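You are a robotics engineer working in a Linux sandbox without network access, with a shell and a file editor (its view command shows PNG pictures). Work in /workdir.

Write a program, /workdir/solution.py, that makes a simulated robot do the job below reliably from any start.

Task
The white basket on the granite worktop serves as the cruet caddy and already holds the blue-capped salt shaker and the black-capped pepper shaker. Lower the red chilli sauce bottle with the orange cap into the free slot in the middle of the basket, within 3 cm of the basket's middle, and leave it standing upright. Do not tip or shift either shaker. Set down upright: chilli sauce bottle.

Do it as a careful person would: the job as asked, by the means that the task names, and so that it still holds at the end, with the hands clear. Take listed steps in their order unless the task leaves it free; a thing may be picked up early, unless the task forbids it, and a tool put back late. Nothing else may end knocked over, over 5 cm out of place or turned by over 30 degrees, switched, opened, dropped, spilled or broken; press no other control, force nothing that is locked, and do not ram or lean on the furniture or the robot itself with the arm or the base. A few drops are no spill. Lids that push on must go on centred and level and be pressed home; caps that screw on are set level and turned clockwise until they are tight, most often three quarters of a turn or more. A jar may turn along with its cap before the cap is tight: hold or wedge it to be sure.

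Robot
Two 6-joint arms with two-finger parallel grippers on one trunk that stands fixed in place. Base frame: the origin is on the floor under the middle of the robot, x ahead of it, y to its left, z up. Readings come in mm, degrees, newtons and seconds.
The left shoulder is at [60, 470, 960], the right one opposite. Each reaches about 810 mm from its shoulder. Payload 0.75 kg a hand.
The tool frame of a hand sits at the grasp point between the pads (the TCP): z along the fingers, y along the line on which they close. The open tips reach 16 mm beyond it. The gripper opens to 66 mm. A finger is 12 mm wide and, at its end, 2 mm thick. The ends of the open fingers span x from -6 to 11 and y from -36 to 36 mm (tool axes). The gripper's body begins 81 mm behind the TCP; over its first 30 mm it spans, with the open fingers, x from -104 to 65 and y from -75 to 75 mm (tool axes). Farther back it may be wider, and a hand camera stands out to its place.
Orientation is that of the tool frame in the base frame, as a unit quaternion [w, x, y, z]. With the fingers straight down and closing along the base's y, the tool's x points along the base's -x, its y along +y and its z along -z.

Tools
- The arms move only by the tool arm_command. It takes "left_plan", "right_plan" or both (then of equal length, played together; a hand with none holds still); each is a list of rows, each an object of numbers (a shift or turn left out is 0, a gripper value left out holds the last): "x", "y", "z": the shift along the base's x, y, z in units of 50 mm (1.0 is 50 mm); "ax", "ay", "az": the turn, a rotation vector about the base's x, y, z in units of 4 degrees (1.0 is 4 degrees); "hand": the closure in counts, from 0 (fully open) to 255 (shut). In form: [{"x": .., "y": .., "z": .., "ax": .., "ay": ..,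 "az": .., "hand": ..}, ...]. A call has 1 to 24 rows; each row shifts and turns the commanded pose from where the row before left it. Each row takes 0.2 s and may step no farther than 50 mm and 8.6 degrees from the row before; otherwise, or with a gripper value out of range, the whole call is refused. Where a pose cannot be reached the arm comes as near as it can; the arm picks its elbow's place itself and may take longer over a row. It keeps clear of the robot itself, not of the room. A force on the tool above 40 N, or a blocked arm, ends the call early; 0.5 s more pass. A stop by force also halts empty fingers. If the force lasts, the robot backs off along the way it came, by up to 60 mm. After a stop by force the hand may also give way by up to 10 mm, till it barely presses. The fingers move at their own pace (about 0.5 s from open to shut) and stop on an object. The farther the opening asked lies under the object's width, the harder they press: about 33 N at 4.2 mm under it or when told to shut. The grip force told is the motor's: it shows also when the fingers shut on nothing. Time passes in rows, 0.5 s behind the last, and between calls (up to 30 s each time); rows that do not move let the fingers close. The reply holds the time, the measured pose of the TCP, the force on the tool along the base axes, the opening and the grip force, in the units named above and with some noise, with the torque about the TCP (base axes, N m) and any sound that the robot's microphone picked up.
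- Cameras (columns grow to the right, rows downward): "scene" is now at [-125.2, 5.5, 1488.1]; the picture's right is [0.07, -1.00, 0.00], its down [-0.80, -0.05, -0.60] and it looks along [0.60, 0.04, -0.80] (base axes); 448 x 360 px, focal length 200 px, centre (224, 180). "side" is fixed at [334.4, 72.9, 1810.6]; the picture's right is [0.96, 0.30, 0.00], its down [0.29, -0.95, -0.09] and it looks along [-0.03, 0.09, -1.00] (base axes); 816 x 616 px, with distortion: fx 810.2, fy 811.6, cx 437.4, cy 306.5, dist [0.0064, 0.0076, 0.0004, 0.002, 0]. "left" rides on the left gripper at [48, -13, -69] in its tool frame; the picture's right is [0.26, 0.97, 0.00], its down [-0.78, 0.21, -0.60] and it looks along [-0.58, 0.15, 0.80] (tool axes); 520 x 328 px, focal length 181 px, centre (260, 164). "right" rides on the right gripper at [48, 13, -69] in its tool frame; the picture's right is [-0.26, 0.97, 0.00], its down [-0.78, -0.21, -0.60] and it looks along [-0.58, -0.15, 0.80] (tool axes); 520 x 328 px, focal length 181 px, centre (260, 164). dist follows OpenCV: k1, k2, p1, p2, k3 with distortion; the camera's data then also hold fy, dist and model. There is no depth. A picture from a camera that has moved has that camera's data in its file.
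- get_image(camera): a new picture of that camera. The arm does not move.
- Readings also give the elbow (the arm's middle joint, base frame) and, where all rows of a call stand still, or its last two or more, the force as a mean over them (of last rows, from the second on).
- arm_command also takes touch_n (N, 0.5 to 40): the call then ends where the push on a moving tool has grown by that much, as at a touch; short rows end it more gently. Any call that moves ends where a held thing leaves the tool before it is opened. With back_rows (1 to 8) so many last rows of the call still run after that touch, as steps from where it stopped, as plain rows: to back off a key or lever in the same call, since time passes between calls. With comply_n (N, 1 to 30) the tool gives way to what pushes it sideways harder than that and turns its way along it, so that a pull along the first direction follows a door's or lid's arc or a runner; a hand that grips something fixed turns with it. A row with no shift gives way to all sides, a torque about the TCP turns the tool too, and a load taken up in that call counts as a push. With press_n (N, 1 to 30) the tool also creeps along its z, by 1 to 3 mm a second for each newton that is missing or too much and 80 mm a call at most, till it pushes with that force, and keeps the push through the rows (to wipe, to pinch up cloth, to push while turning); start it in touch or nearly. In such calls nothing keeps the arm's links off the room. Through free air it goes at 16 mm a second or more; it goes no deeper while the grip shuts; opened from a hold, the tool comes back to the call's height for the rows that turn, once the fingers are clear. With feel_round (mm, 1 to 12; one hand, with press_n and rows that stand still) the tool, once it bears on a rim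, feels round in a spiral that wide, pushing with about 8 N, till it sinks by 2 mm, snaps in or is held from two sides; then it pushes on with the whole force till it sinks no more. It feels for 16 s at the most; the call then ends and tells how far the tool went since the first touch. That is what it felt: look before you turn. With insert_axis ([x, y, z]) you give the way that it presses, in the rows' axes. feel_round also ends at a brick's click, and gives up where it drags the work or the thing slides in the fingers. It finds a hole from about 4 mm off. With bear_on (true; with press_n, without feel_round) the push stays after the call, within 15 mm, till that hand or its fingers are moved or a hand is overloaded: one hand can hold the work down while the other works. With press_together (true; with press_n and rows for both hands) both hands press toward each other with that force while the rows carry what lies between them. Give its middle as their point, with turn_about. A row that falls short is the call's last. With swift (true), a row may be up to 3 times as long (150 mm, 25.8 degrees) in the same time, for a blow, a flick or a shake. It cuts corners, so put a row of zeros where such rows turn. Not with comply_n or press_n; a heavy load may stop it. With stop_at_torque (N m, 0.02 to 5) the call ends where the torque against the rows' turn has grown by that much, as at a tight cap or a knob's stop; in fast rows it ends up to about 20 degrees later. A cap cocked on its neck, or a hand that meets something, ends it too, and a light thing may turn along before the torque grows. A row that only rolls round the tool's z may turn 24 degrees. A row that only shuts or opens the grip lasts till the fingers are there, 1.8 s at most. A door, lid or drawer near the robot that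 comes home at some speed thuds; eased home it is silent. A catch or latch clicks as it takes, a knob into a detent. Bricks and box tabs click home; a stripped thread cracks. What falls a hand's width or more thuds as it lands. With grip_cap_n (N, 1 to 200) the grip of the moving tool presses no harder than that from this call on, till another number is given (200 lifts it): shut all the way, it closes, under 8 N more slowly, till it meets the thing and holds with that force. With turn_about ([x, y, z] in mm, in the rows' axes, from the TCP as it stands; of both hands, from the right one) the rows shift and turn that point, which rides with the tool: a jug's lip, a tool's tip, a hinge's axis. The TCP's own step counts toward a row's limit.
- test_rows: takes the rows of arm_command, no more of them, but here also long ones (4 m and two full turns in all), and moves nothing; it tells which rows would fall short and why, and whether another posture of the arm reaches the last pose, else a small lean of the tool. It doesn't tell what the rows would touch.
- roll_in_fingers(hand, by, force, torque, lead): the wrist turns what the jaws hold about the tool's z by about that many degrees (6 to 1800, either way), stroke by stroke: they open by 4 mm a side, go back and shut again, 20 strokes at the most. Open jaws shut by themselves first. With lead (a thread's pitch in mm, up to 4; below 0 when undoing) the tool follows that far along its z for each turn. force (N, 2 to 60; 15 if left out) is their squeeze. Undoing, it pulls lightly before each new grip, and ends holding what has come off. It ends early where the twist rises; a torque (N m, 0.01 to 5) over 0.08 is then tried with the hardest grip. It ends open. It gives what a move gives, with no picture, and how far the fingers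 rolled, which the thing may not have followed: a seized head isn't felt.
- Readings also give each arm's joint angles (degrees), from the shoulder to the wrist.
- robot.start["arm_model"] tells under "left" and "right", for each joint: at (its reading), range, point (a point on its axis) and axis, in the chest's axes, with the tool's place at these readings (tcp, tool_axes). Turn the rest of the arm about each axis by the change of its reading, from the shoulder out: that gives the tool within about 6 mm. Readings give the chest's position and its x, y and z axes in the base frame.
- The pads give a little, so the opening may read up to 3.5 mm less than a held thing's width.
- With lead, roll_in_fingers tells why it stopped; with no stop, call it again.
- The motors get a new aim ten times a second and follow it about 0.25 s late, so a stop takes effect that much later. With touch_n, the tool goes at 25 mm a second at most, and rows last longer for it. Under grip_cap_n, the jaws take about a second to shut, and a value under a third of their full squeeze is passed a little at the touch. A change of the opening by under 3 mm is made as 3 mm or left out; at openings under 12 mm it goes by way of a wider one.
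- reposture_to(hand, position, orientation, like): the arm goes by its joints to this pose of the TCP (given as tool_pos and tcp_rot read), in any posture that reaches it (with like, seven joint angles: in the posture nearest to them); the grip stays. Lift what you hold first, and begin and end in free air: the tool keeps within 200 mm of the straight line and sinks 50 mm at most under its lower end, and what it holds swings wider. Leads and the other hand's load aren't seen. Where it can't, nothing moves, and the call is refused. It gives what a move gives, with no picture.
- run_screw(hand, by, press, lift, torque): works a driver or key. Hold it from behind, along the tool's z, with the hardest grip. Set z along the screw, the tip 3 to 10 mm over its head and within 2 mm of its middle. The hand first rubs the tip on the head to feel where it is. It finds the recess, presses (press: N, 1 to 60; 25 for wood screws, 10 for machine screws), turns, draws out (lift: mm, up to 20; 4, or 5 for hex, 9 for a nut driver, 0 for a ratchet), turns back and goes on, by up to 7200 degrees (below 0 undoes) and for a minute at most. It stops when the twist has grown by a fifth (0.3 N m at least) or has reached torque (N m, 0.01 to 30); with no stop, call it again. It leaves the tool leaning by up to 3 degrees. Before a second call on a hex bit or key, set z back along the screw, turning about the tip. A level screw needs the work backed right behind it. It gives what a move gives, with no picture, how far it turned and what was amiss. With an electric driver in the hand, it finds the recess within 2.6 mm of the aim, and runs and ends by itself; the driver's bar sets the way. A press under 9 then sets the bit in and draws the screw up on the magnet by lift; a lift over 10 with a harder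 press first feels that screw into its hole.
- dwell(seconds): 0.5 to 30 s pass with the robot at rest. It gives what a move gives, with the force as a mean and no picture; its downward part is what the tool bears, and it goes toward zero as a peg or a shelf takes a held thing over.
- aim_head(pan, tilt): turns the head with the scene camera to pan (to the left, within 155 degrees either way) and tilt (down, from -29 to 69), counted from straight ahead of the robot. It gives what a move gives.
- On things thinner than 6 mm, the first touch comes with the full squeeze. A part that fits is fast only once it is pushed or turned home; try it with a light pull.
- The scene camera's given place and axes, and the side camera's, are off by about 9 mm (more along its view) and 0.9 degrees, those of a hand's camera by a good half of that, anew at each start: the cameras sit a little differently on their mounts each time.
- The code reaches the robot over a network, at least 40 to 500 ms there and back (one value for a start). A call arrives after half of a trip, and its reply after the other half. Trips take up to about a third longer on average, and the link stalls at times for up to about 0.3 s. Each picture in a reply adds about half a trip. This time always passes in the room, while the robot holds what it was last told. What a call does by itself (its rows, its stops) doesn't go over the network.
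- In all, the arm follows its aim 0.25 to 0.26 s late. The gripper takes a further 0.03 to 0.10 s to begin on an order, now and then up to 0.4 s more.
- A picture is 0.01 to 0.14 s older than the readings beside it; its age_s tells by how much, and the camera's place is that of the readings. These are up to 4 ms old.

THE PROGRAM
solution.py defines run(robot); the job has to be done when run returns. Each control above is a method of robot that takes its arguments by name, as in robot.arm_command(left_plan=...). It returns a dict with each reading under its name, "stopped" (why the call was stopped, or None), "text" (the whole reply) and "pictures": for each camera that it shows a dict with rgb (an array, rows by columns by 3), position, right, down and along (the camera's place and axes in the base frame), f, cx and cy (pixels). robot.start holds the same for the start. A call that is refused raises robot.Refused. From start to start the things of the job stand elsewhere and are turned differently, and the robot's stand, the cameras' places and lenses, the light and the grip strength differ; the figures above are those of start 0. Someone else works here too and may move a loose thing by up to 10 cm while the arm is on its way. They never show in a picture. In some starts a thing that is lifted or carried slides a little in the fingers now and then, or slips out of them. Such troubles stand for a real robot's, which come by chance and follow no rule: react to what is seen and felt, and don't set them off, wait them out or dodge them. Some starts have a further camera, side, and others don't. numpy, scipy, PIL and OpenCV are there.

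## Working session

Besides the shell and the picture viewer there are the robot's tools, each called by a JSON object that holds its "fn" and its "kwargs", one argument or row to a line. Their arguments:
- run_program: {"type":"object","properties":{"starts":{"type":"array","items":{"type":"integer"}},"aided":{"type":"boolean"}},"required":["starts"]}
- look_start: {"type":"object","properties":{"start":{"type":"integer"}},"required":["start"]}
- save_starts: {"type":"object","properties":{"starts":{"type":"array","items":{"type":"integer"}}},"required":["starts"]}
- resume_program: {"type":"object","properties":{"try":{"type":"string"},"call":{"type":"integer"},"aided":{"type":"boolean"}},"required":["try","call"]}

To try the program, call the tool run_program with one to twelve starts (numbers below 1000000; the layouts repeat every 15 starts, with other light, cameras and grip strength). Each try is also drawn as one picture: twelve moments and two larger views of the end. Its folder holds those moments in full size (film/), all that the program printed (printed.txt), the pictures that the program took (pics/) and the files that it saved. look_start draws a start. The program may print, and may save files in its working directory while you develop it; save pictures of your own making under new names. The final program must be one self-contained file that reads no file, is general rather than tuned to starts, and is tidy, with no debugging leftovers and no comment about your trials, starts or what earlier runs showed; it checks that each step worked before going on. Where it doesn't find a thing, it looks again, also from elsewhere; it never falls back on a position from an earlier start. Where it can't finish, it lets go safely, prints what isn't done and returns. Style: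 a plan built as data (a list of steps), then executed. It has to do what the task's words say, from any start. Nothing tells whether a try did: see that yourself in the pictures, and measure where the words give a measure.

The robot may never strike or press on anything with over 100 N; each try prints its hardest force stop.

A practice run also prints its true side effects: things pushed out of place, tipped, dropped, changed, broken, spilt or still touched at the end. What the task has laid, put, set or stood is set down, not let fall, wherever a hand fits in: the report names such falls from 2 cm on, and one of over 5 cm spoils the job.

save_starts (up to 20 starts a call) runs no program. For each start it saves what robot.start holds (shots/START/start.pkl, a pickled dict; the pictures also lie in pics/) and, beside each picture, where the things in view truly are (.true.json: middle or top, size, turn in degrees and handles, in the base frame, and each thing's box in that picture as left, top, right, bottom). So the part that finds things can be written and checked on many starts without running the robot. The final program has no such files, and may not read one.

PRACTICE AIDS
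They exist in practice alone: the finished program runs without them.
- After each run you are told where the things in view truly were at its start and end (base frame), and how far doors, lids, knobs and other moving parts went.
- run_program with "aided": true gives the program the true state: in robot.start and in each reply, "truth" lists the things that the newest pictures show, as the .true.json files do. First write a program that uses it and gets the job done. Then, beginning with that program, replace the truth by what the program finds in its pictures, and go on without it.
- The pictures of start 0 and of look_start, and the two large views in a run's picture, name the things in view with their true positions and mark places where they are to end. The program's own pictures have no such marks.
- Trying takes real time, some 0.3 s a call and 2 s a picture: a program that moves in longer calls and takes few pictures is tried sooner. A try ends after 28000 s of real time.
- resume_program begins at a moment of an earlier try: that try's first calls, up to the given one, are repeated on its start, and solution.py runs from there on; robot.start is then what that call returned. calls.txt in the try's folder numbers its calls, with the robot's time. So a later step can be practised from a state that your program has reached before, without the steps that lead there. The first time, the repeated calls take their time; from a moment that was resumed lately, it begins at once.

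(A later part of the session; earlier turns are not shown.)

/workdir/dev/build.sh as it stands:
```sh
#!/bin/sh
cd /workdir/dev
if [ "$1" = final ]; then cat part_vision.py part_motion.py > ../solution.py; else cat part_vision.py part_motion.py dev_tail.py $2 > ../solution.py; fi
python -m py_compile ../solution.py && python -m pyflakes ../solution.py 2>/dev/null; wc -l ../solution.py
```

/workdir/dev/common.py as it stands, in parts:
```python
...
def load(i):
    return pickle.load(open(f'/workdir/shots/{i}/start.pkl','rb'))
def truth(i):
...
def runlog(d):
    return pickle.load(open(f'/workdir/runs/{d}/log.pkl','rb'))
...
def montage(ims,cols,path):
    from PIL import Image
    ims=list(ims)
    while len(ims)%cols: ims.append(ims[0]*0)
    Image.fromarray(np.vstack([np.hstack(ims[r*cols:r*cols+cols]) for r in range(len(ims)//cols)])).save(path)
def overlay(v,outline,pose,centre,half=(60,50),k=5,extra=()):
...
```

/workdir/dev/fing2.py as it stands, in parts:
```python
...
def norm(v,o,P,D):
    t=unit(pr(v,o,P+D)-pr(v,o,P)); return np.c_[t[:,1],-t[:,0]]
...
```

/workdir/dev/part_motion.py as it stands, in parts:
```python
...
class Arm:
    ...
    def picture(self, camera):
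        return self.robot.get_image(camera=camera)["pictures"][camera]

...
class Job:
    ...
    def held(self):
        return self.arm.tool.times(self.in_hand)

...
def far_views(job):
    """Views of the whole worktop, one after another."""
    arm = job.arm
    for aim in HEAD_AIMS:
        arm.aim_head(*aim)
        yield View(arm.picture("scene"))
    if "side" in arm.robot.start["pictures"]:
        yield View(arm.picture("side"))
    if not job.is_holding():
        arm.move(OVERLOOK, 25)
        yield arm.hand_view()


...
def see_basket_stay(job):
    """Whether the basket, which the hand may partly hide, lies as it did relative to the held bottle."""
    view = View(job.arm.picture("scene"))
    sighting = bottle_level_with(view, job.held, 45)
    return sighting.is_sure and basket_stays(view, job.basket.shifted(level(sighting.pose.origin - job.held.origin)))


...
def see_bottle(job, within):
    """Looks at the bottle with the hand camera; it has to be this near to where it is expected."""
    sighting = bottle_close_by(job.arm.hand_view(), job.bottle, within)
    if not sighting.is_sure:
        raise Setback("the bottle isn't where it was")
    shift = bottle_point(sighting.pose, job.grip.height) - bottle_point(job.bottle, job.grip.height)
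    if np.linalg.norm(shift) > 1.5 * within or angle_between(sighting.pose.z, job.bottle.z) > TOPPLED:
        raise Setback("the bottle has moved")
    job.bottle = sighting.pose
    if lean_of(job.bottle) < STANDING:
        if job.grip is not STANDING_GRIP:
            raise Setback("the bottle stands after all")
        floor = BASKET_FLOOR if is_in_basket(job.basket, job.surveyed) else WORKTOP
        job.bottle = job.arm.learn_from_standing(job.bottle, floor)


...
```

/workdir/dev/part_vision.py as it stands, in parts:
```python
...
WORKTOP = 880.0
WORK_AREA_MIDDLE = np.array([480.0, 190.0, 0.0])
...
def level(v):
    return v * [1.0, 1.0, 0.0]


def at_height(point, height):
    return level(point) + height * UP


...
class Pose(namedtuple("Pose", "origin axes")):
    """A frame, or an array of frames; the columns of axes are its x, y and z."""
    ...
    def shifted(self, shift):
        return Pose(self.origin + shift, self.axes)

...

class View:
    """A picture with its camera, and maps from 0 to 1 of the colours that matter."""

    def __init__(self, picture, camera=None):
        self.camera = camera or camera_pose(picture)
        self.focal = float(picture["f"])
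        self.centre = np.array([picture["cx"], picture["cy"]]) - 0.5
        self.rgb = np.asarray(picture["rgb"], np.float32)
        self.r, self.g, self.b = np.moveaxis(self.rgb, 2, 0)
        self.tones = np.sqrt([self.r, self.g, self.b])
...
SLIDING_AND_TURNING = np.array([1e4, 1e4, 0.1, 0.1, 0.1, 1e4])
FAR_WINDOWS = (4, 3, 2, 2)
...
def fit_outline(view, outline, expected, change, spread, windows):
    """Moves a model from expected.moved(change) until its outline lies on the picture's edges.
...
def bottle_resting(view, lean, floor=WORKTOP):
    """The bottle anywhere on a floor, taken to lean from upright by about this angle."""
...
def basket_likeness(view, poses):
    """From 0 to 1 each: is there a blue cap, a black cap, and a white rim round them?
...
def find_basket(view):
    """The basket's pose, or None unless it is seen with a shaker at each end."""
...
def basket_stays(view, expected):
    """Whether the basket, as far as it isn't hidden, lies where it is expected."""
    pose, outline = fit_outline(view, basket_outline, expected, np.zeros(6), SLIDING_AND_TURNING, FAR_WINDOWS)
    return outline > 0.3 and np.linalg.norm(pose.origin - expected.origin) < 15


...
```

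{"fn": "run_program", "kwargs": {
  "starts": [168,171,173,174,175]
}}

```text
start 168: the program ran to its end; ended at 151 s after 97 calls; force stops 0; side effects: none; picture: runs/021_start168/film.png
truly, at the start (base frame, mm): chilli sauce bottle middle [324.0, 211.0, 964.0], turned 78.0 degrees; white basket top [526.0, 145.0, 884.0], turned -90.0 degrees; salt shaker middle [526.0, 220.0, 932.0], turned -90.0 degrees; pepper shaker middle [526.0, 70.0, 932.0], turned -90.0 degrees; lid middle [324.0, 211.0, 1043.0], turned 78.0 degrees; yellow plate middle [480.0, -470.0, 895.0], turned -90.0 degrees; lemon reamer middle [480.0, -665.0, 915.0], turned -90.0 degrees; steel scourer middle [375.0, -735.0, 896.0], turned -90.0 degrees; salt flip cap middle [524.0, 220.0, 982.0], turned to -0.0 degrees (shut 0.0, open 125.0); tap spout middle [668.0, -289.0, 968.0], turned to 0.0 degrees (shut -25.0, open 20.0); tap lever middle [740.0, -380.0, 997.0], turned to -0.0 degrees (shut 0.0, open 28.0); pepper flip cap middle [524.0, 70.0, 982.0], turned to -0.0 degrees (shut 0.0, open 125.0); plate stand middle [720.0, -570.0, 948.0], turned -90.0 degrees; patterned plate middle [754.0, -570.0, 1003.0], turned -90.0 degrees; white basket middle [526.0, 145.0, 925.0], turned -90.0 degrees; yellow cup middle [420.0, -845.0, 905.0], turned -90.0 degrees
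truly, at the end (base frame, mm): chilli sauce bottle middle [532.0, 148.0, 968.0], turned -170.0 degrees; white basket top [531.0, 146.0, 884.0], turned -89.0 degrees; salt shaker middle [528.0, 220.0, 932.0], turned -90.0 degrees; pepper shaker middle [529.0, 69.0, 932.0], turned -89.0 degrees; yellow plate middle [480.0, -470.0, 895.0], turned -90.0 degrees; lemon reamer middle [480.0, -665.0, 915.0], turned -90.0 degrees; steel scourer middle [375.0, -735.0, 896.0], turned -90.0 degrees; tap spout middle [668.0, -289.0, 968.0], turned to 0.0 degrees (shut -25.0, open 20.0); salt flip cap middle [526.0, 220.0, 982.0], turned to -0.0 degrees (shut 0.0, open 125.0); tap lever middle [740.0, -380.0, 997.0], turned to -0.0 degrees (shut 0.0, open 28.0); plate stand middle [720.0, -570.0, 948.0], turned -90.0 degrees; lid middle [532.0, 148.0, 1047.0], turned -170.0 degrees; patterned plate middle [754.0, -570.0, 1003.0], turned -90.0 degrees; yellow cup middle [420.0, -845.0, 905.0], turned -90.0 degrees; white basket middle [531.0, 146.0, 925.0], turned -89.0 degrees
truly, parts that move: salt flip cap turns from 0 (shut) to 125 (open) degrees: -0 at the start, -0 to -0 on the way, -0 at the end; tap spout turns from -25 (shut) to 20 (open) degrees: 0 at the start, 0 to 0 on the way, 0 at the end; tap lever turns from 0 (shut) to 28 (open) degrees: -0 at the start, -0 to -0 on the way, -0 at the end; pepper flip cap turns from 0 (shut) to 125 (open) degrees: -0 at the start, -0 to -0 on the way, -0 at the end
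PRELUDE: toppling toward -41
The bottle stands upright between the shakers, 2 mm from the basket's middle.

start 171: the program ran to its end; ended at 140 s after 103 calls; force stops 0; side effects: none; picture: runs/021_start171/film.png
truly, at the start (base frame, mm): chilli sauce bottle middle [387.0, 119.0, 964.0], turned -141.0 degrees; white basket top [552.0, 195.0, 884.0], turned -90.0 degrees; salt shaker middle [552.0, 270.0, 932.0], turned -90.0 degrees; pepper shaker middle [552.0, 120.0, 932.0], turned -90.0 degrees; lid middle [387.0, 119.0, 1043.0], turned -141.0 degrees; salt flip cap middle [550.0, 270.0, 982.0], turned to -0.0 degrees (shut 0.0, open 125.0); pepper flip cap middle [550.0, 120.0, 982.0], turned to -0.0 degrees (shut 0.0, open 125.0); white basket middle [552.0, 195.0, 925.0], turned -90.0 degrees; lid middle [745.0, 495.0, 1102.0], turned -95.0 degrees; oats jar middle [745.0, 495.0, 996.0], turned -95.0 degrees; tap spout middle [668.0, -239.0, 968.0], turned to 0.0 degrees (shut -25.0, open 20.0)
truly, at the end (base frame, mm): chilli sauce bottle middle [554.0, 195.0, 968.0], turned 165.0 degrees; white basket top [553.0, 195.0, 884.0], turned -91.0 degrees; salt shaker middle [553.0, 270.0, 932.0], turned -90.0 degrees; pepper shaker middle [552.0, 120.0, 932.0], turned -91.0 degrees; yellow plate middle [480.0, -420.0, 895.0], turned -90.0 degrees; lemon reamer middle [480.0, -615.0, 915.0], turned -90.0 degrees; salt flip cap middle [551.0, 270.0, 982.0], turned to -0.0 degrees (shut 0.0, open 125.0); steel scourer middle [375.0, -685.0, 896.0], turned -90.0 degrees; lid middle [554.0, 195.0, 1047.0], turned 165.0 degrees; tap spout middle [668.0, -239.0, 968.0], turned to 0.0 degrees (shut -25.0, open 20.0); pepper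 flip cap middle [550.0, 120.0, 982.0], turned to -0.0 degrees (shut 0.0, open 125.0); white basket middle [553.0, 195.0, 925.0], turned -91.0 degrees; tap lever middle [740.0, -330.0, 997.0], turned to -0.0 degrees (shut 0.0, open 28.0); patterned plate middle [753.0, -520.0, 1003.0], turned -90.0 degrees
truly, parts that move: salt flip cap turns from 0 (shut) to 125 (open) degrees: -0 at the start, -0 to -0 on the way, -0 at the end; pepper flip cap turns from 0 (shut) to 125 (open) degrees: -0 at the start, -0 to -0 on the way, -0 at the end; tap spout turns from -25 (shut) to 20 (open) degrees: 0 at the start, 0 to 0 on the way, 0 at the end; tap lever turns from 0 (shut) to 28 (open) degrees: -0 at the start, -0 to -0 on the way, -0 at the end
PRELUDE: toppling toward 42
The bottle stands upright between the shakers, 0 mm from the basket's middle.

start 173: the program ran to its end; ended at 159 s after 111 calls; force stops 0; side effects: none; picture: runs/021_start173/film.png
truly, at the start (base frame, mm): chilli sauce bottle middle [408.0, 134.0, 964.0], turned -165.0 degrees; white basket top [542.0, 195.0, 884.0], turned -90.0 degrees; salt shaker middle [542.0, 270.0, 932.0], turned -90.0 degrees; pepper shaker middle [542.0, 120.0, 932.0], turned -90.0 degrees; lid middle [408.0, 134.0, 1043.0], turned -165.0 degrees; yellow plate middle [480.0, -420.0, 895.0], turned -90.0 degrees; lemon reamer middle [480.0, -615.0, 915.0], turned -90.0 degrees; salt flip cap middle [540.0, 270.0, 982.0], turned to -0.0 degrees (shut 0.0, open 125.0); steel scourer middle [375.0, -685.0, 896.0], turned -90.0 degrees; pepper flip cap middle [540.0, 120.0, 982.0], turned to -0.0 degrees (shut 0.0, open 125.0); white basket middle [542.0, 195.0, 925.0], turned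 -90.0 degrees; yellow cup middle [420.0, -795.0, 905.0], turned -90.0 degrees; plate stand middle [720.0, -520.0, 948.0], turned -90.0 degrees; patterned plate middle [754.0, -520.0, 1003.0], turned -90.0 degrees; tap spout middle [668.0, -239.0, 968.0], turned to 0.0 degrees (shut -25.0, open 20.0); tap lever middle [740.0, -330.0, 997.0], turned to -0.0 degrees (shut 0.0, open 28.0)
truly, at the end (base frame, mm): chilli sauce bottle middle [538.0, 194.0, 968.0], turned 44.0 degrees; white basket top [542.0, 195.0, 884.0], turned -90.0 degrees; salt shaker middle [542.0, 270.0, 932.0], turned -90.0 degrees; pepper shaker middle [542.0, 120.0, 932.0], turned -90.0 degrees; yellow plate middle [480.0, -420.0, 895.0], turned -90.0 degrees; lemon reamer middle [480.0, -615.0, 915.0], turned -90.0 degrees; steel scourer middle [375.0, -685.0, 896.0], turned -90.0 degrees; salt flip cap middle [540.0, 270.0, 982.0], turned to -0.0 degrees (shut 0.0, open 125.0); lid middle [538.0, 194.0, 1047.0], turned 44.0 degrees; yellow cup middle [420.0, -795.0, 905.0], turned -90.0 degrees; plate stand middle [720.0, -520.0, 948.0], turned -90.0 degrees; patterned plate middle [754.0, -520.0, 1003.0], turned -90.0 degrees; tap spout middle [668.0, -239.0, 968.0], turned to 0.0 degrees (shut -25.0, open 20.0); tap lever middle [740.0, -330.0, 997.0], turned to -0.0 degrees (shut 0.0, open 28.0); white basket middle [542.0, 195.0, 925.0], turned -90.0 degrees; pepper flip cap middle [540.0, 120.0, 982.0], turned to -0.0 degrees (shut 0.0, open 125.0)
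truly, parts that move: salt flip cap turns from 0 (shut) to 125 (open) degrees: -0 at the start, -0 to -0 on the way, -0 at the end; pepper flip cap turns from 0 (shut) to 125 (open) degrees: -0 at the start, -0 to -0 on the way, -0 at the end; tap spout turns from -25 (shut) to 20 (open) degrees: 0 at the start, 0 to 0 on the way, 0 at the end; tap lever turns from 0 (shut) to 28 (open) degrees: -0 at the start, -0 to -0 on the way, -0 at the end
PRELUDE: toppling toward 49
The bottle stands upright between the shakers, 4 mm from the basket's middle.

start 174: the program ran to its end; ended at 173 s after 142 calls; force stops 0; side effects: chilli sauce bottle tipped; picture: runs/021_start174/film.png
truly, at the start (base frame, mm): chilli sauce bottle middle [416.0, 157.0, 964.0], turned 54.0 degrees; white basket top [548.0, 195.0, 884.0], turned -90.0 degrees; salt shaker middle [548.0, 270.0, 932.0], turned -90.0 degrees; pepper shaker middle [548.0, 120.0, 932.0], turned -90.0 degrees; yellow plate middle [480.0, -420.0, 895.0], turned -90.0 degrees; lemon reamer middle [480.0, -615.0, 915.0], turned -90.0 degrees; lid middle [416.0, 157.0, 1043.0], turned 54.0 degrees; salt flip cap middle [546.0, 270.0, 982.0], turned to -0.0 degrees (shut 0.0, open 125.0); steel scourer middle [375.0, -685.0, 896.0], turned -90.0 degrees; white basket middle [548.0, 195.0, 925.0], turned -90.0 degrees; pepper flip cap middle [546.0, 120.0, 982.0], turned to -0.0 degrees (shut 0.0, open 125.0); yellow cup middle [420.0, -795.0, 905.0], turned -90.0 degrees; plate stand middle [720.0, -520.0, 948.0], turned -90.0 degrees; patterned plate middle [754.0, -520.0, 1003.0], turned -90.0 degrees; tap spout middle [668.0, -239.0, 968.0], turned to 0.0 degrees (shut -25.0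, open 20.0); tap lever middle [740.0, -330.0, 997.0], turned to -0.0 degrees (shut 0.0, open 28.0)
truly, at the end (base frame, mm): white basket top [548.0, 195.0, 884.0], turned -90.0 degrees; salt shaker middle [548.0, 270.0, 932.0], turned -90.0 degrees; pepper shaker middle [548.0, 120.0, 932.0], turned -90.0 degrees; yellow plate middle [480.0, -420.0, 895.0], turned -90.0 degrees; lemon reamer middle [480.0, -615.0, 915.0], turned -90.0 degrees; steel scourer middle [375.0, -685.0, 896.0], turned -90.0 degrees; salt flip cap middle [546.0, 270.0, 982.0], turned to -0.0 degrees (shut 0.0, open 125.0); yellow cup middle [420.0, -795.0, 905.0], turned -90.0 degrees; plate stand middle [720.0, -520.0, 948.0], turned -90.0 degrees; patterned plate middle [754.0, -520.0, 1003.0], turned -90.0 degrees; tap spout middle [668.0, -239.0, 968.0], turned to 0.0 degrees (shut -25.0, open 20.0); tap lever middle [740.0, -330.0, 997.0], turned to -0.0 degrees (shut 0.0, open 28.0); white basket middle [548.0, 195.0, 925.0], turned -90.0 degrees; pepper flip cap middle [546.0, 120.0, 982.0], turned to -0.0 degrees (shut 0.0, open 125.0); vinegar bottle middle [565.0, -865.0, 1004.0], turned -110.0 degrees
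truly, parts that move: salt flip cap turns from 0 (shut) to 125 (open) degrees: -0 at the start, -0 to -0 on the way, -0 at the end; pepper flip cap turns from 0 (shut) to 125 (open) degrees: -0 at the start, -0 to -0 on the way, -0 at the end; tap spout turns from -25 (shut) to 20 (open) degrees: 0 at the start, 0 to 0 on the way, 0 at the end; tap lever turns from 0 (shut) to 28 (open) degrees: -0 at the start, -0 to -0 on the way, -0 at the end
PRELUDE: toppling toward 71
Couldn't find the bottle and the basket: the bottle and the basket with its shakers aren't both to be seen.
Couldn't find the bottle and the basket: the bottle and the basket with its shakers aren't both to be seen.
Couldn't find the bottle and the basket: the bottle and the basket with its shakers aren't both to be seen.
Couldn't find the bottle and the basket: the bottle and the basket with its shakers aren't both to be seen.
Couldn't find the bottle and the basket: the bottle and the basket with its shakers aren't both to be seen.
Couldn't find the bottle and the basket: the bottle and the basket with its shakers aren't both to be seen.
Couldn't find the bottle and the basket: the bottle and the basket with its shakers aren't both to be seen.
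Couldn't find the bottle and the basket: the bottle and the basket with its shakers aren't both to be seen.
Couldn't find the bottle and the basket: the bottle and the basket with its shakers aren't both to be seen.
Couldn't find the bottle and the basket: the bottle and the basket with its shakers aren't both to be seen.
Not done: the bottle isn't known to stand upright in the middle of the basket.

start 175: the program ran to its end; ended at 147 s after 109 calls; force stops 0; side effects: none; picture: runs/021_start175/film.png
truly, at the start (base frame, mm): chilli sauce bottle middle [357.0, 185.0, 964.0], turned -58.0 degrees; white basket top [501.0, 145.0, 884.0], turned -90.0 degrees; salt shaker middle [501.0, 220.0, 932.0], turned -90.0 degrees; pepper shaker middle [501.0, 70.0, 932.0], turned -90.0 degrees; lid middle [357.0, 185.0, 1043.0], turned -58.0 degrees; salt flip cap middle [499.0, 220.0, 982.0], turned to -0.0 degrees (shut 0.0, open 125.0); pepper flip cap middle [499.0, 70.0, 982.0], turned to -0.0 degrees (shut 0.0, open 125.0); white basket middle [501.0, 145.0, 925.0], turned -90.0 degrees; lid middle [745.0, 445.0, 1102.0], turned -95.0 degrees; oats jar middle [745.0, 445.0, 996.0], turned -95.0 degrees
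truly, at the end (base frame, mm): chilli sauce bottle middle [503.0, 146.0, 968.0], turned -93.0 degrees; white basket top [503.0, 145.0, 884.0], turned -90.0 degrees; salt shaker middle [503.0, 220.0, 932.0], turned -90.0 degrees; pepper shaker middle [502.0, 70.0, 932.0], turned -90.0 degrees; yellow plate middle [480.0, -470.0, 895.0], turned -90.0 degrees; salt flip cap middle [500.0, 220.0, 982.0], turned to -0.0 degrees (shut 0.0, open 125.0); lid middle [503.0, 146.0, 1047.0], turned -93.0 degrees; lemon reamer middle [480.0, -665.0, 915.0], turned -90.0 degrees; tap spout middle [668.0, -289.0, 968.0], turned to 0.0 degrees (shut -25.0, open 20.0); steel scourer middle [375.0, -735.0, 896.0], turned -90.0 degrees; tap lever middle [740.0, -380.0, 997.0], turned to -0.0 degrees (shut 0.0, open 28.0); white basket middle [503.0, 145.0, 925.0], turned -90.0 degrees; pepper flip cap middle [500.0, 70.0, 982.0], turned to -0.0 degrees (shut 0.0, open 125.0)
truly, parts that move: salt flip cap turns from 0 (shut) to 125 (open) degrees: -0 at the start, -0 to -0 on the way, -0 at the end; pepper flip cap turns from 0 (shut) to 125 (open) degrees: -0 at the start, -0 to -0 on the way, -0 at the end; tap spout turns from -25 (shut) to 20 (open) degrees: 0 at the start, 0 to 0 on the way, 0 at the end; tap lever turns from 0 (shut) to 28 (open) degrees: -0 at the start, -0 to -0 on the way, -0 at the end
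PRELUDE: toppling toward -3
The bottle stands upright between the shakers, 1 mm from the basket's middle.
```

```bash
cd /workdir/dev; ./build.sh final; cd ..; awk 'length>115{print FILENAME": "FNR": "length}' solution.py; python - <<'E'
import ast,re
src=open('/workdir/solution.py').read(); t=ast.parse(src)
names=[]
for n in ast.walk(t):
    if isinstance(n,(ast.FunctionDef,ast.ClassDef)): names.append(n.name)
for n in t.body:
    if isinstance(n,ast.Assign):
        for x in n.targets: names+= [y.id for y in ast.walk(x) if isinstance(y,ast.Name)]
    if isinstance(n,(ast.Import,ast.ImportFrom)): names+=[a.asname or a.name for a in n.names]
print('used once:',[n for n in names if len(re.findall(r'\b'+n+r'\b',src))<2])
print('attrs once:',[a for a in set(re.findall(r'self\.(\w+) =',src)) if len(re.findall(r'\.'+a+r'\b',src))<2])
print([l for l in src.splitlines() if re.search(r'open\(|pickle|DEV|truth|import os|time\.',l)])
E
grep -n "#" solution.py | grep -v -- "-----" | cut -c1-150; ls shots | head -30 | tr '\n' ' '; cat dev/common.py
```

```text
1119 ../solution.py
solution.py: 787: 117
used once: []
attrs once: []
[]
19:# The room and the things.
27:BOTTLE_PROFILE = np.array([  # height over the foot, radius
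35:# Outline of a fingertip in tool axes: its two corners, and the edges that run back from them.
205:# How far a fit may shift and turn a thing, and how many pixels from its outline it seeks edges.
414:# In the basket's frame the origin is on the worktop under its middle and x points to the salt.
502:HAND_LENGTH = 200.0  # from the wrist to the grasp point
503:WRIST_REACH = 552.0  # farther out, the joints' friction reads as a force that stops the arm
504:WRIST_NEAREST = 70.0  # to the upright axis through the shoulder
505:WRIST_ROLL = 163.0  # either way
512:# Points on the outside of the open hand in tool axes: its fingers, its camera and its body.
578:        self.askew = np.eye(3)  # in axes that turn with the shoulder
676:CLEAR_HEIGHT = 1115.0  # for an empty hand over everything on the worktop
677:CARRY_HEIGHT = SHAKER_TOP + 28  # for the bottle's foot, over the basket
678:LOW_CARRY_HEIGHT = WORKTOP + 35  # and over the bare worktop
679:BEFORE_SLOT = BASKET_HALF[1] + 75  # from the basket's middle to where the bottle is raised over the rim
681:SUPPORTED = 22.0  # a foot that sinks no more and seems no higher than this over its floor is down
682:STANDING, TOPPLED, LYING = 12.0, 25.0, 72.0  # leans
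683:FLATTEST_PITCH = -11.0  # flatter, the wrist would meet the worktop as the bottle is set down
684:GRIP_PITCHES = (40, 45, 35, 50, 30, 25, 20, 15)  # for a standing bottle, the best first
685:LOOKING_PITCHES = (50, 68)  # steep enough for the hand camera to see the whole bottle
687:# At what height on its axis the bottle is taken, and how far past the axis the grasp point goes.
699:        self.surveyed = None  # the bottle's middle in the picture that gave the basket's pose
700:        self.doubts = {0: 0.0, 35: 0.15, 55: 0.15, 90: 0.1}  # against each lean that a far view may suggest
703:        self.axes = None  # of the hand for the grip, before it rolls about its fingers
705:        self.in_hand = None  # the held bottle's pose in the tool frame
706:        self.stand = None  # a free place on the worktop: where the bottle last stood
880:        if short > 0 or job.grip is not LYING_GRIP:  # else the label fills the picture
1084:# After a setback, and for a bottle that was taken up toppled; it is then taken afresh.
0 1 10 11 12 13 14 15 16 17 18 19 2 3 4 5 6 7 8 9 import pickle, json, glob, numpy as np
def load(i):
    return pickle.load(open(f'/workdir/shots/{i}/start.pkl','rb'))
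def truth(i):
    seen={}
    for f in glob.glob(f'/workdir/shots/{i}/pics/*.true.json'):
        for o in json.load(open(f))['things']:
            if 'centre' not in o: continue
            n=o['name']
            if n=='lid' and o['size'][0]>60: n='oats lid'
            seen[n]=o
    return seen
def runlog(d):
    return pickle.load(open(f'/workdir/runs/{d}/log.pkl','rb'))
def pic(L,tag,k=0):
    r=[r for t,r in L if t==tag][k]; return list(r['pictures'].values())[0], r
def reading_before(L,tag,k=0):
    last=None; n=0
    for t,r in L:
        if 'clock' in r: last=r
        if t==tag:
            if n==k: return last
            n+=1
def montage(ims,cols,path):
    from PIL import Image
    ims=list(ims)
    while len(ims)%cols: ims.append(ims[0]*0)
    Image.fromarray(np.vstack([np.hstack(ims[r*cols:r*cols+cols]) for r in range(len(ims)//cols)])).save(path)
def overlay(v,outline,pose,centre,half=(60,50),k=5,extra=()):
    import cv2
    u=np.round(v.project(np.array(centre,float))).astype(int); x0,y0=max(u[0]-half[0],0),max(u[1]-half[1],0)
    crop=np.zeros((2*half[1],2*half[0],3),np.uint8); c=v.rgb[y0:y0+2*half[1],x0:x0+2*half[0]]; crop[:c.shape[0],:c.shape[1]]=c
    im=cv2.resize(crop,None,fx=k,fy=k,interpolation=cv2.INTER_CUBIC)
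    for o,p in ((outline,pose),)+tuple(extra):
        if p is None: continue
        for cue,pts,n in o(v,p):
            for q in v.project(p.place(pts)): cv2.circle(im,tuple(np.round((q-[x0,y0]+.5)*k-.5).astype(int)),1,(0,255,0),-1)
    return im
```

```bash
cd /workdir/dev; python - <<'E'
s=open('part_motion.py').read()
old='''    return sighting.is_sure and basket_stays(view, job.basket.shifted(level(sighting.pose.origin - job.held.origin)))
'''
new='''    if not sighting.is_sure:
        return False
    return basket_stays(view, job.basket.shifted(level(sighting.pose.origin - job.held.origin)))
'''
assert old in s; s=s.replace(old,new)
s=s.replace("  # a free place on the worktop: where the bottle last stood","  # a free place on the worktop, to stand the bottle on after a setback")
s=s.replace("# else the label fills the picture","# a lying bottle between the fingers is too near to fit")
open('part_motion.py','w').write(s)
E
./build.sh final; awk 'length>116{print FILENAME": "FNR": "length}' ../solution.py; python - <<'E'
import sys; sys.path.insert(0,'/workdir/dev')
from common import *
import part_vision as N, old_vision_017 as O
for cam in ('scene','side'):
    out=[]
    for i in range(20):
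        P=load(i)['pictures']
        if cam not in P: continue
        T=truth(i).get('salt shaker'); T2=truth(i).get('pepper shaker')
        if not(T and T2): continue
        c=(np.array(T['centre'])+np.array(T2['centre']))[:2]/2
        e=[(lambda b: None if b is None else int(np.linalg.norm(b.origin[:2]-c)))(M.find_basket(M.View(P[cam]))) for M in(O,N)]
        out.append(f'{i}:{e[0]}/{e[1]}')
    print(cam,*out)
E
```

```text
1121 ../solution.py
scene 0:None/41 1:22/22 2:10/10 3:20/19 4:0/0 5:17/17 6:26/26 7:12/12 8:12/12 9:9/9 10:14/14 11:None/None 12:8/8 13:33/33 14:19/19 15:18/18 16:19/19 17:16/16 18:25/25 19:18/18
side 0:None/None 1:None/None 2:None/None 3:None/None 4:None/None 5:None/None 6:None/None 7:None/None 8:None/None 9:None/None 10:None/None 11:None/None 12:None/None 13:None/None 14:None/None 15:None/None 16:None/None 17:None/None 18:None/None 19:None/None
```

```bash
cd /workdir/dev; python - <<'E'
import sys; sys.path.insert(0,'/workdir/dev')
from common import *
from part_vision import *
import old_vision_017 as O
v=View(load(0)['pictures']['scene']); b=find_basket(v); print(b.origin, basket_likeness(v,b), fit_outline(v,basket_outline,b,np.zeros(6),SLIDING_AND_TURNING,FAR_WINDOWS)[1], truth(0)['salt shaker']['centre'])
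ims=[overlay(v,basket_outline,b,b.origin+[0,0,50],(50,40),6)]
for d in sorted(glob.glob('/workdir/runs/02[01]*')):
    L=pickle.load(open(d+'/log.pkl','rb'))
    for cam in('side','left'):
        for k,(t,r) in enumerate(L):
            if t.startswith('find') and 'call' in r and r['call'][0]=='get_image' and cam in r['pictures'] and L[k+1][0]=='resting':
                c=Pose(*L[k+1][1]['camera']); p=r['pictures'][cam]; v=View(p,c); b=find_basket(v); a=O.find_basket(O.View(p,c))
                print(d[-12:],cam,a and a.origin.round(),b and b.origin.round()); break
    S=[r['pictures']['side'] for t,r in L if t.startswith('find') and 'call' in r and r['call'][0]=='get_image' and 'side' in r['pictures']]
    if S and len(ims)<3: ims.append(cv2.resize(S[0]['rgb'],(600,480))); print(d[-12:],'side basket:',find_basket(View(S[0])))
montage(ims,3,'m.png')
E
```

```text
[572.74850219 226.52222179 880.01488992] [0.99910243 0.78011394 0.80099195] 0.507177033492823 [546.0, 270.0, 932.0]
020_start167 side basket: None
020_start170 side basket: None
020_start172 left [534. 171. 880.] [534. 169. 880.]
```

View /workdir/dev/m.png

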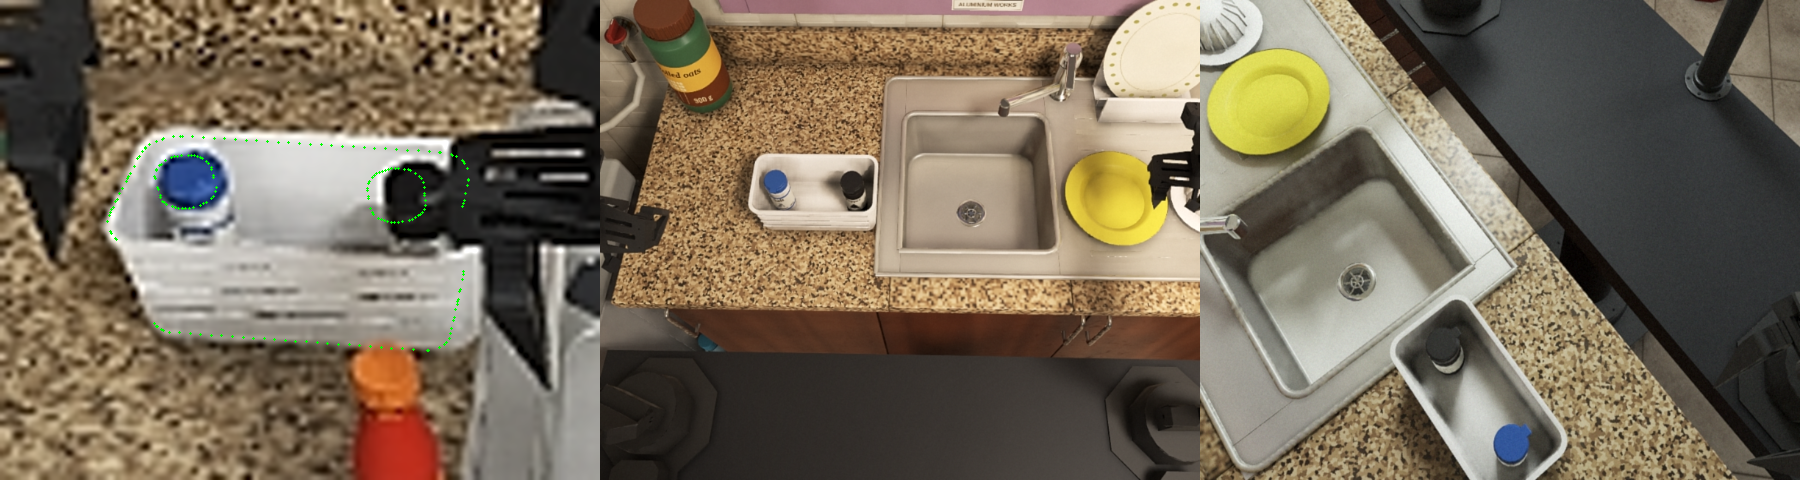

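```bash
cd /workdir/dev; cat > t_side.py <<'E'
import sys; sys.path.insert(0,'/workdir/dev')
from common import *
from part_vision import *
def coarser(picture,k):
    distance = np.linalg.norm(picture["position"] - at_height(WORK_AREA_MIDDLE, WORKTOP))
    scale = min(k * distance / picture["f"], 1.0)
    rgb = cv2.resize(picture["rgb"], None, fx=scale, fy=scale, interpolation=cv2.INTER_AREA)
    return dict(picture, rgb=rgb, **{key: scale * picture[key] for key in ("f", "cx", "cy")})
n=0
for d in sorted(glob.glob('/workdir/runs/01[1-8]*')+glob.glob('/workdir/runs/02*')):
    L=pickle.load(open(d+'/log.pkl','rb'))
    S=[(t,r['pictures']['side']) for t,r in L if 'call' in r and r['call'][0]=='get_image' and 'side' in r['pictures']]
    B=[r['basket'][0] for t,r in L if t=='state' and r['basket']]
    if not S and n<14 and 'side' in L[0][1]['pictures']: S=[('start',L[0][1]['pictures']['side'])]; n+=1
    if not S: continue
    t,p=S[0]; out=[]
    for k in(9,.4,.3,.24):
        v=View(coarser(p,k)); b=find_basket(v); s=bottle_resting(v,0)
        out.append((None if b is None else int(np.linalg.norm(b.origin-B[0])), round(float(s.score),1)))
    print(d[-12:],t[:5],p['rgb'].shape[:2],round(p['f']),np.round(p['position']),np.round(p.get('dist',[0])[0],2),*out)
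E
python t_side.py
```

```text
011_start110 start (616, 816) 807 [ 415.  141. 1774.] 0.01 (None, 0.6) (None, 0.0) (20, 0.0) (20, 0.0)
011_start111 start (616, 816) 756 [ 484.  177. 1776.] 0.01 (None, 1.2) (None, 1.2) (None, 1.3) (17, 1.3)
011_start112 start (616, 816) 868 [ 286. -151. 1890.] 0.01 (None, 1.6) (None, 1.6) (25, 1.7) (26, 1.7)
011_start113 start (616, 816) 868 [ 702. -147. 1859.] 0.01 (None, 1.7) (52, 1.6) (52, 1.6) (52, 1.6)
011_start114 start (616, 816) 861 [ 488.  237. 1772.] 0.01 (None, 1.3) (None, 1.4) (None, 1.4) (None, 1.4)
011_start115 start (616, 816) 830 [ 422.  151. 1787.] 0.01 (None, 1.0) (None, 1.0) (None, 1.2) (6, 1.3)
011_start116 start (616, 816) 678 [ 236.   75. 1738.] 0.01 (None, 1.6) (14, 1.6) (14, 1.6) (14, 1.5)
011_start117 start (616, 816) 789 [  90. -131. 1911.] 0.01 (None, 1.6) (16, 1.7) (16, 1.8) (15, 1.7)
011_start118 start (616, 816) 868 [ 458.  -60. 1912.] 0.01 (None, 1.2) (None, 1.3) (None, 1.3) (9, 1.4)
011_start119 start (616, 816) 868 [ 295.   20. 1892.] 0.01 (None, 1.3) (None, 1.4) (32, 1.4) (33, 1.5)
011_start120 start (616, 816) 596 [ 279.  113. 1813.] 0.01 (None, 1.4) (None, 1.2) (42, 1.2) (42, 1.3)
011_start121 start (616, 816) 868 [ 662. -156. 1858.] 0.01 (None, 1.6) (19, 1.7) (17, 1.8) (17, 1.7)
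012_start122 start (616, 816) 745 [ 107.   42. 1905.] 0.01 (None, 1.6) (None, 1.6) (11, 1.6) (11, 1.6)
012_start123 start (616, 816) 743 [ 249.  176. 1800.] 0.01 (None, 1.2) (None, 1.5) (12, 1.4) (12, 1.4)
013_start121 find  (616, 816) 868 [ 662. -156. 1858.] 0.01 (None, 0.0) (20, 0.0) (19, 0.0) (17, 0.0)
015_start147 find  (616, 816) 669 [ 105.   26. 1913.] 0.01 (None, 0.0) (None, 0.0) (28, 0.0) (29, 0.0)
016_start105 carry (616, 816) 868 [ 560. -150. 1898.] 0.01 (None, 1.2) (None, 1.4) (25, 1.5) (24, 1.5)
016_start123 carry (616, 816) 743 [ 249.  176. 1800.] 0.01 (None, 0.6) (None, 0.6) (None, 0.6) (10, 0.6)
016_start133 carry (616, 816) 758 [ 246.  123. 1751.] 0.01 (None, 0.5) (None, 0.6) (44, 0.5) (None, 0.5)
017_start150 carry (616, 816) 732 [ 545.   56. 1778.] 0.01 (None, 1.3) (None, 1.5) (4, 1.4) (3, 1.5)
017_start154 carry (616, 816) 868 [ 592.  -70. 1882.] 0.01 (None, 1.3) (19, 1.4) (19, 1.5) (21, 1.6)
017_start155 carry (616, 816) 868 [ 710.   29. 2040.] 0.01 (None, 1.3) (None, 1.4) (None, 1.4) (None, 1.5)
017_start156 carry (616, 816) 868 [ 641. -188. 2046.] 0.01 (None, 1.3) (3, 1.4) (3, 1.5) (4, 1.5)
017_start158 carry (616, 816) 770 [ 705.  -24. 1866.] 0.01 (None, 1.4) (None, 1.6) (None, 1.6) (10, 1.5)
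017_start159 carry (616, 816) 780 [ 631.   60. 1877.] 0.01 (None, 1.3) (None, 1.4) (None, 1.5) (32, 1.4)
017_start161 carry (616, 816) 868 [ 708.  -28. 1720.] 0.01 (None, 1.1) (6, 1.3) (6, 1.4) (6, 1.5)
020_start167 find  (616, 816) 708 [ -59.  -28. 1864.] 0.01 (None, 0.0) (10, 0.0) (12, 0.0) (12, 0.0)
020_start170 find  (616, 816) 768 [ 508.  320. 1725.] 0.01 (None, 0.0) (None, 0.0) (None, 0.0) (None, 0.0)
020_start172 find  (616, 816) 868 [ 656. -180. 1837.] 0.01 (None, 0.0) (13, 0.0) (11, 0.0) (13, 0.0)
021_start174 find  (616, 816) 868 [ 170. -128. 1878.] 0.01 (None, 0.0) (None, 0.0) (25, 0.0) (27, 0.0)
```

```bash
cd /workdir/dev; python - <<'E'
s=open('part_vision.py').read()
old='''class View:
'''
new='''def coarser(picture):
    """A far picture with some 4 mm of the worktop to a pixel, as the fits expect it."""
    distance = np.linalg.norm(picture["position"] - at_height(WORK_AREA_MIDDLE, WORKTOP))
    scale = min(0.24 * distance / picture["f"], 1.0)
    rgb = cv2.resize(np.float32(picture["rgb"]), None, fx=scale, fy=scale, interpolation=cv2.INTER_AREA)
    return dict(picture, rgb=rgb, **{key: scale * picture[key] for key in ("f", "cx", "cy")})


class View:
'''
assert s.count(old)==1; s=s.replace(old,new); open('part_vision.py','w').write(s)
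s=open('part_motion.py').read()
old='yield View(arm.picture("side"))'; assert old in s
s=s.replace(old,'yield View(coarser(arm.picture("side")))'); open('part_motion.py','w').write(s)
E
python - <<'E'
import sys; sys.path.insert(0,'/workdir/dev')
from common import *
from part_vision import *
L=runlog('020_start172'); p=[r['pictures']['side'] for t,r in L if 'call' in r and r['call'][0]=='get_image' and 'side' in r['pictures']][0]
print(find_basket(View(coarser(p))).origin)
E
./build.sh final; grep -c "DEV\|PRELUDE\|pickle" ../solution.py; md5sum ../solution.py
```

```text
[506.78397341 148.7981284  880.0165063 ]
1129 ../solution.py
0
4a431432a78527b1e0f855150061cd72  ../solution.py
```

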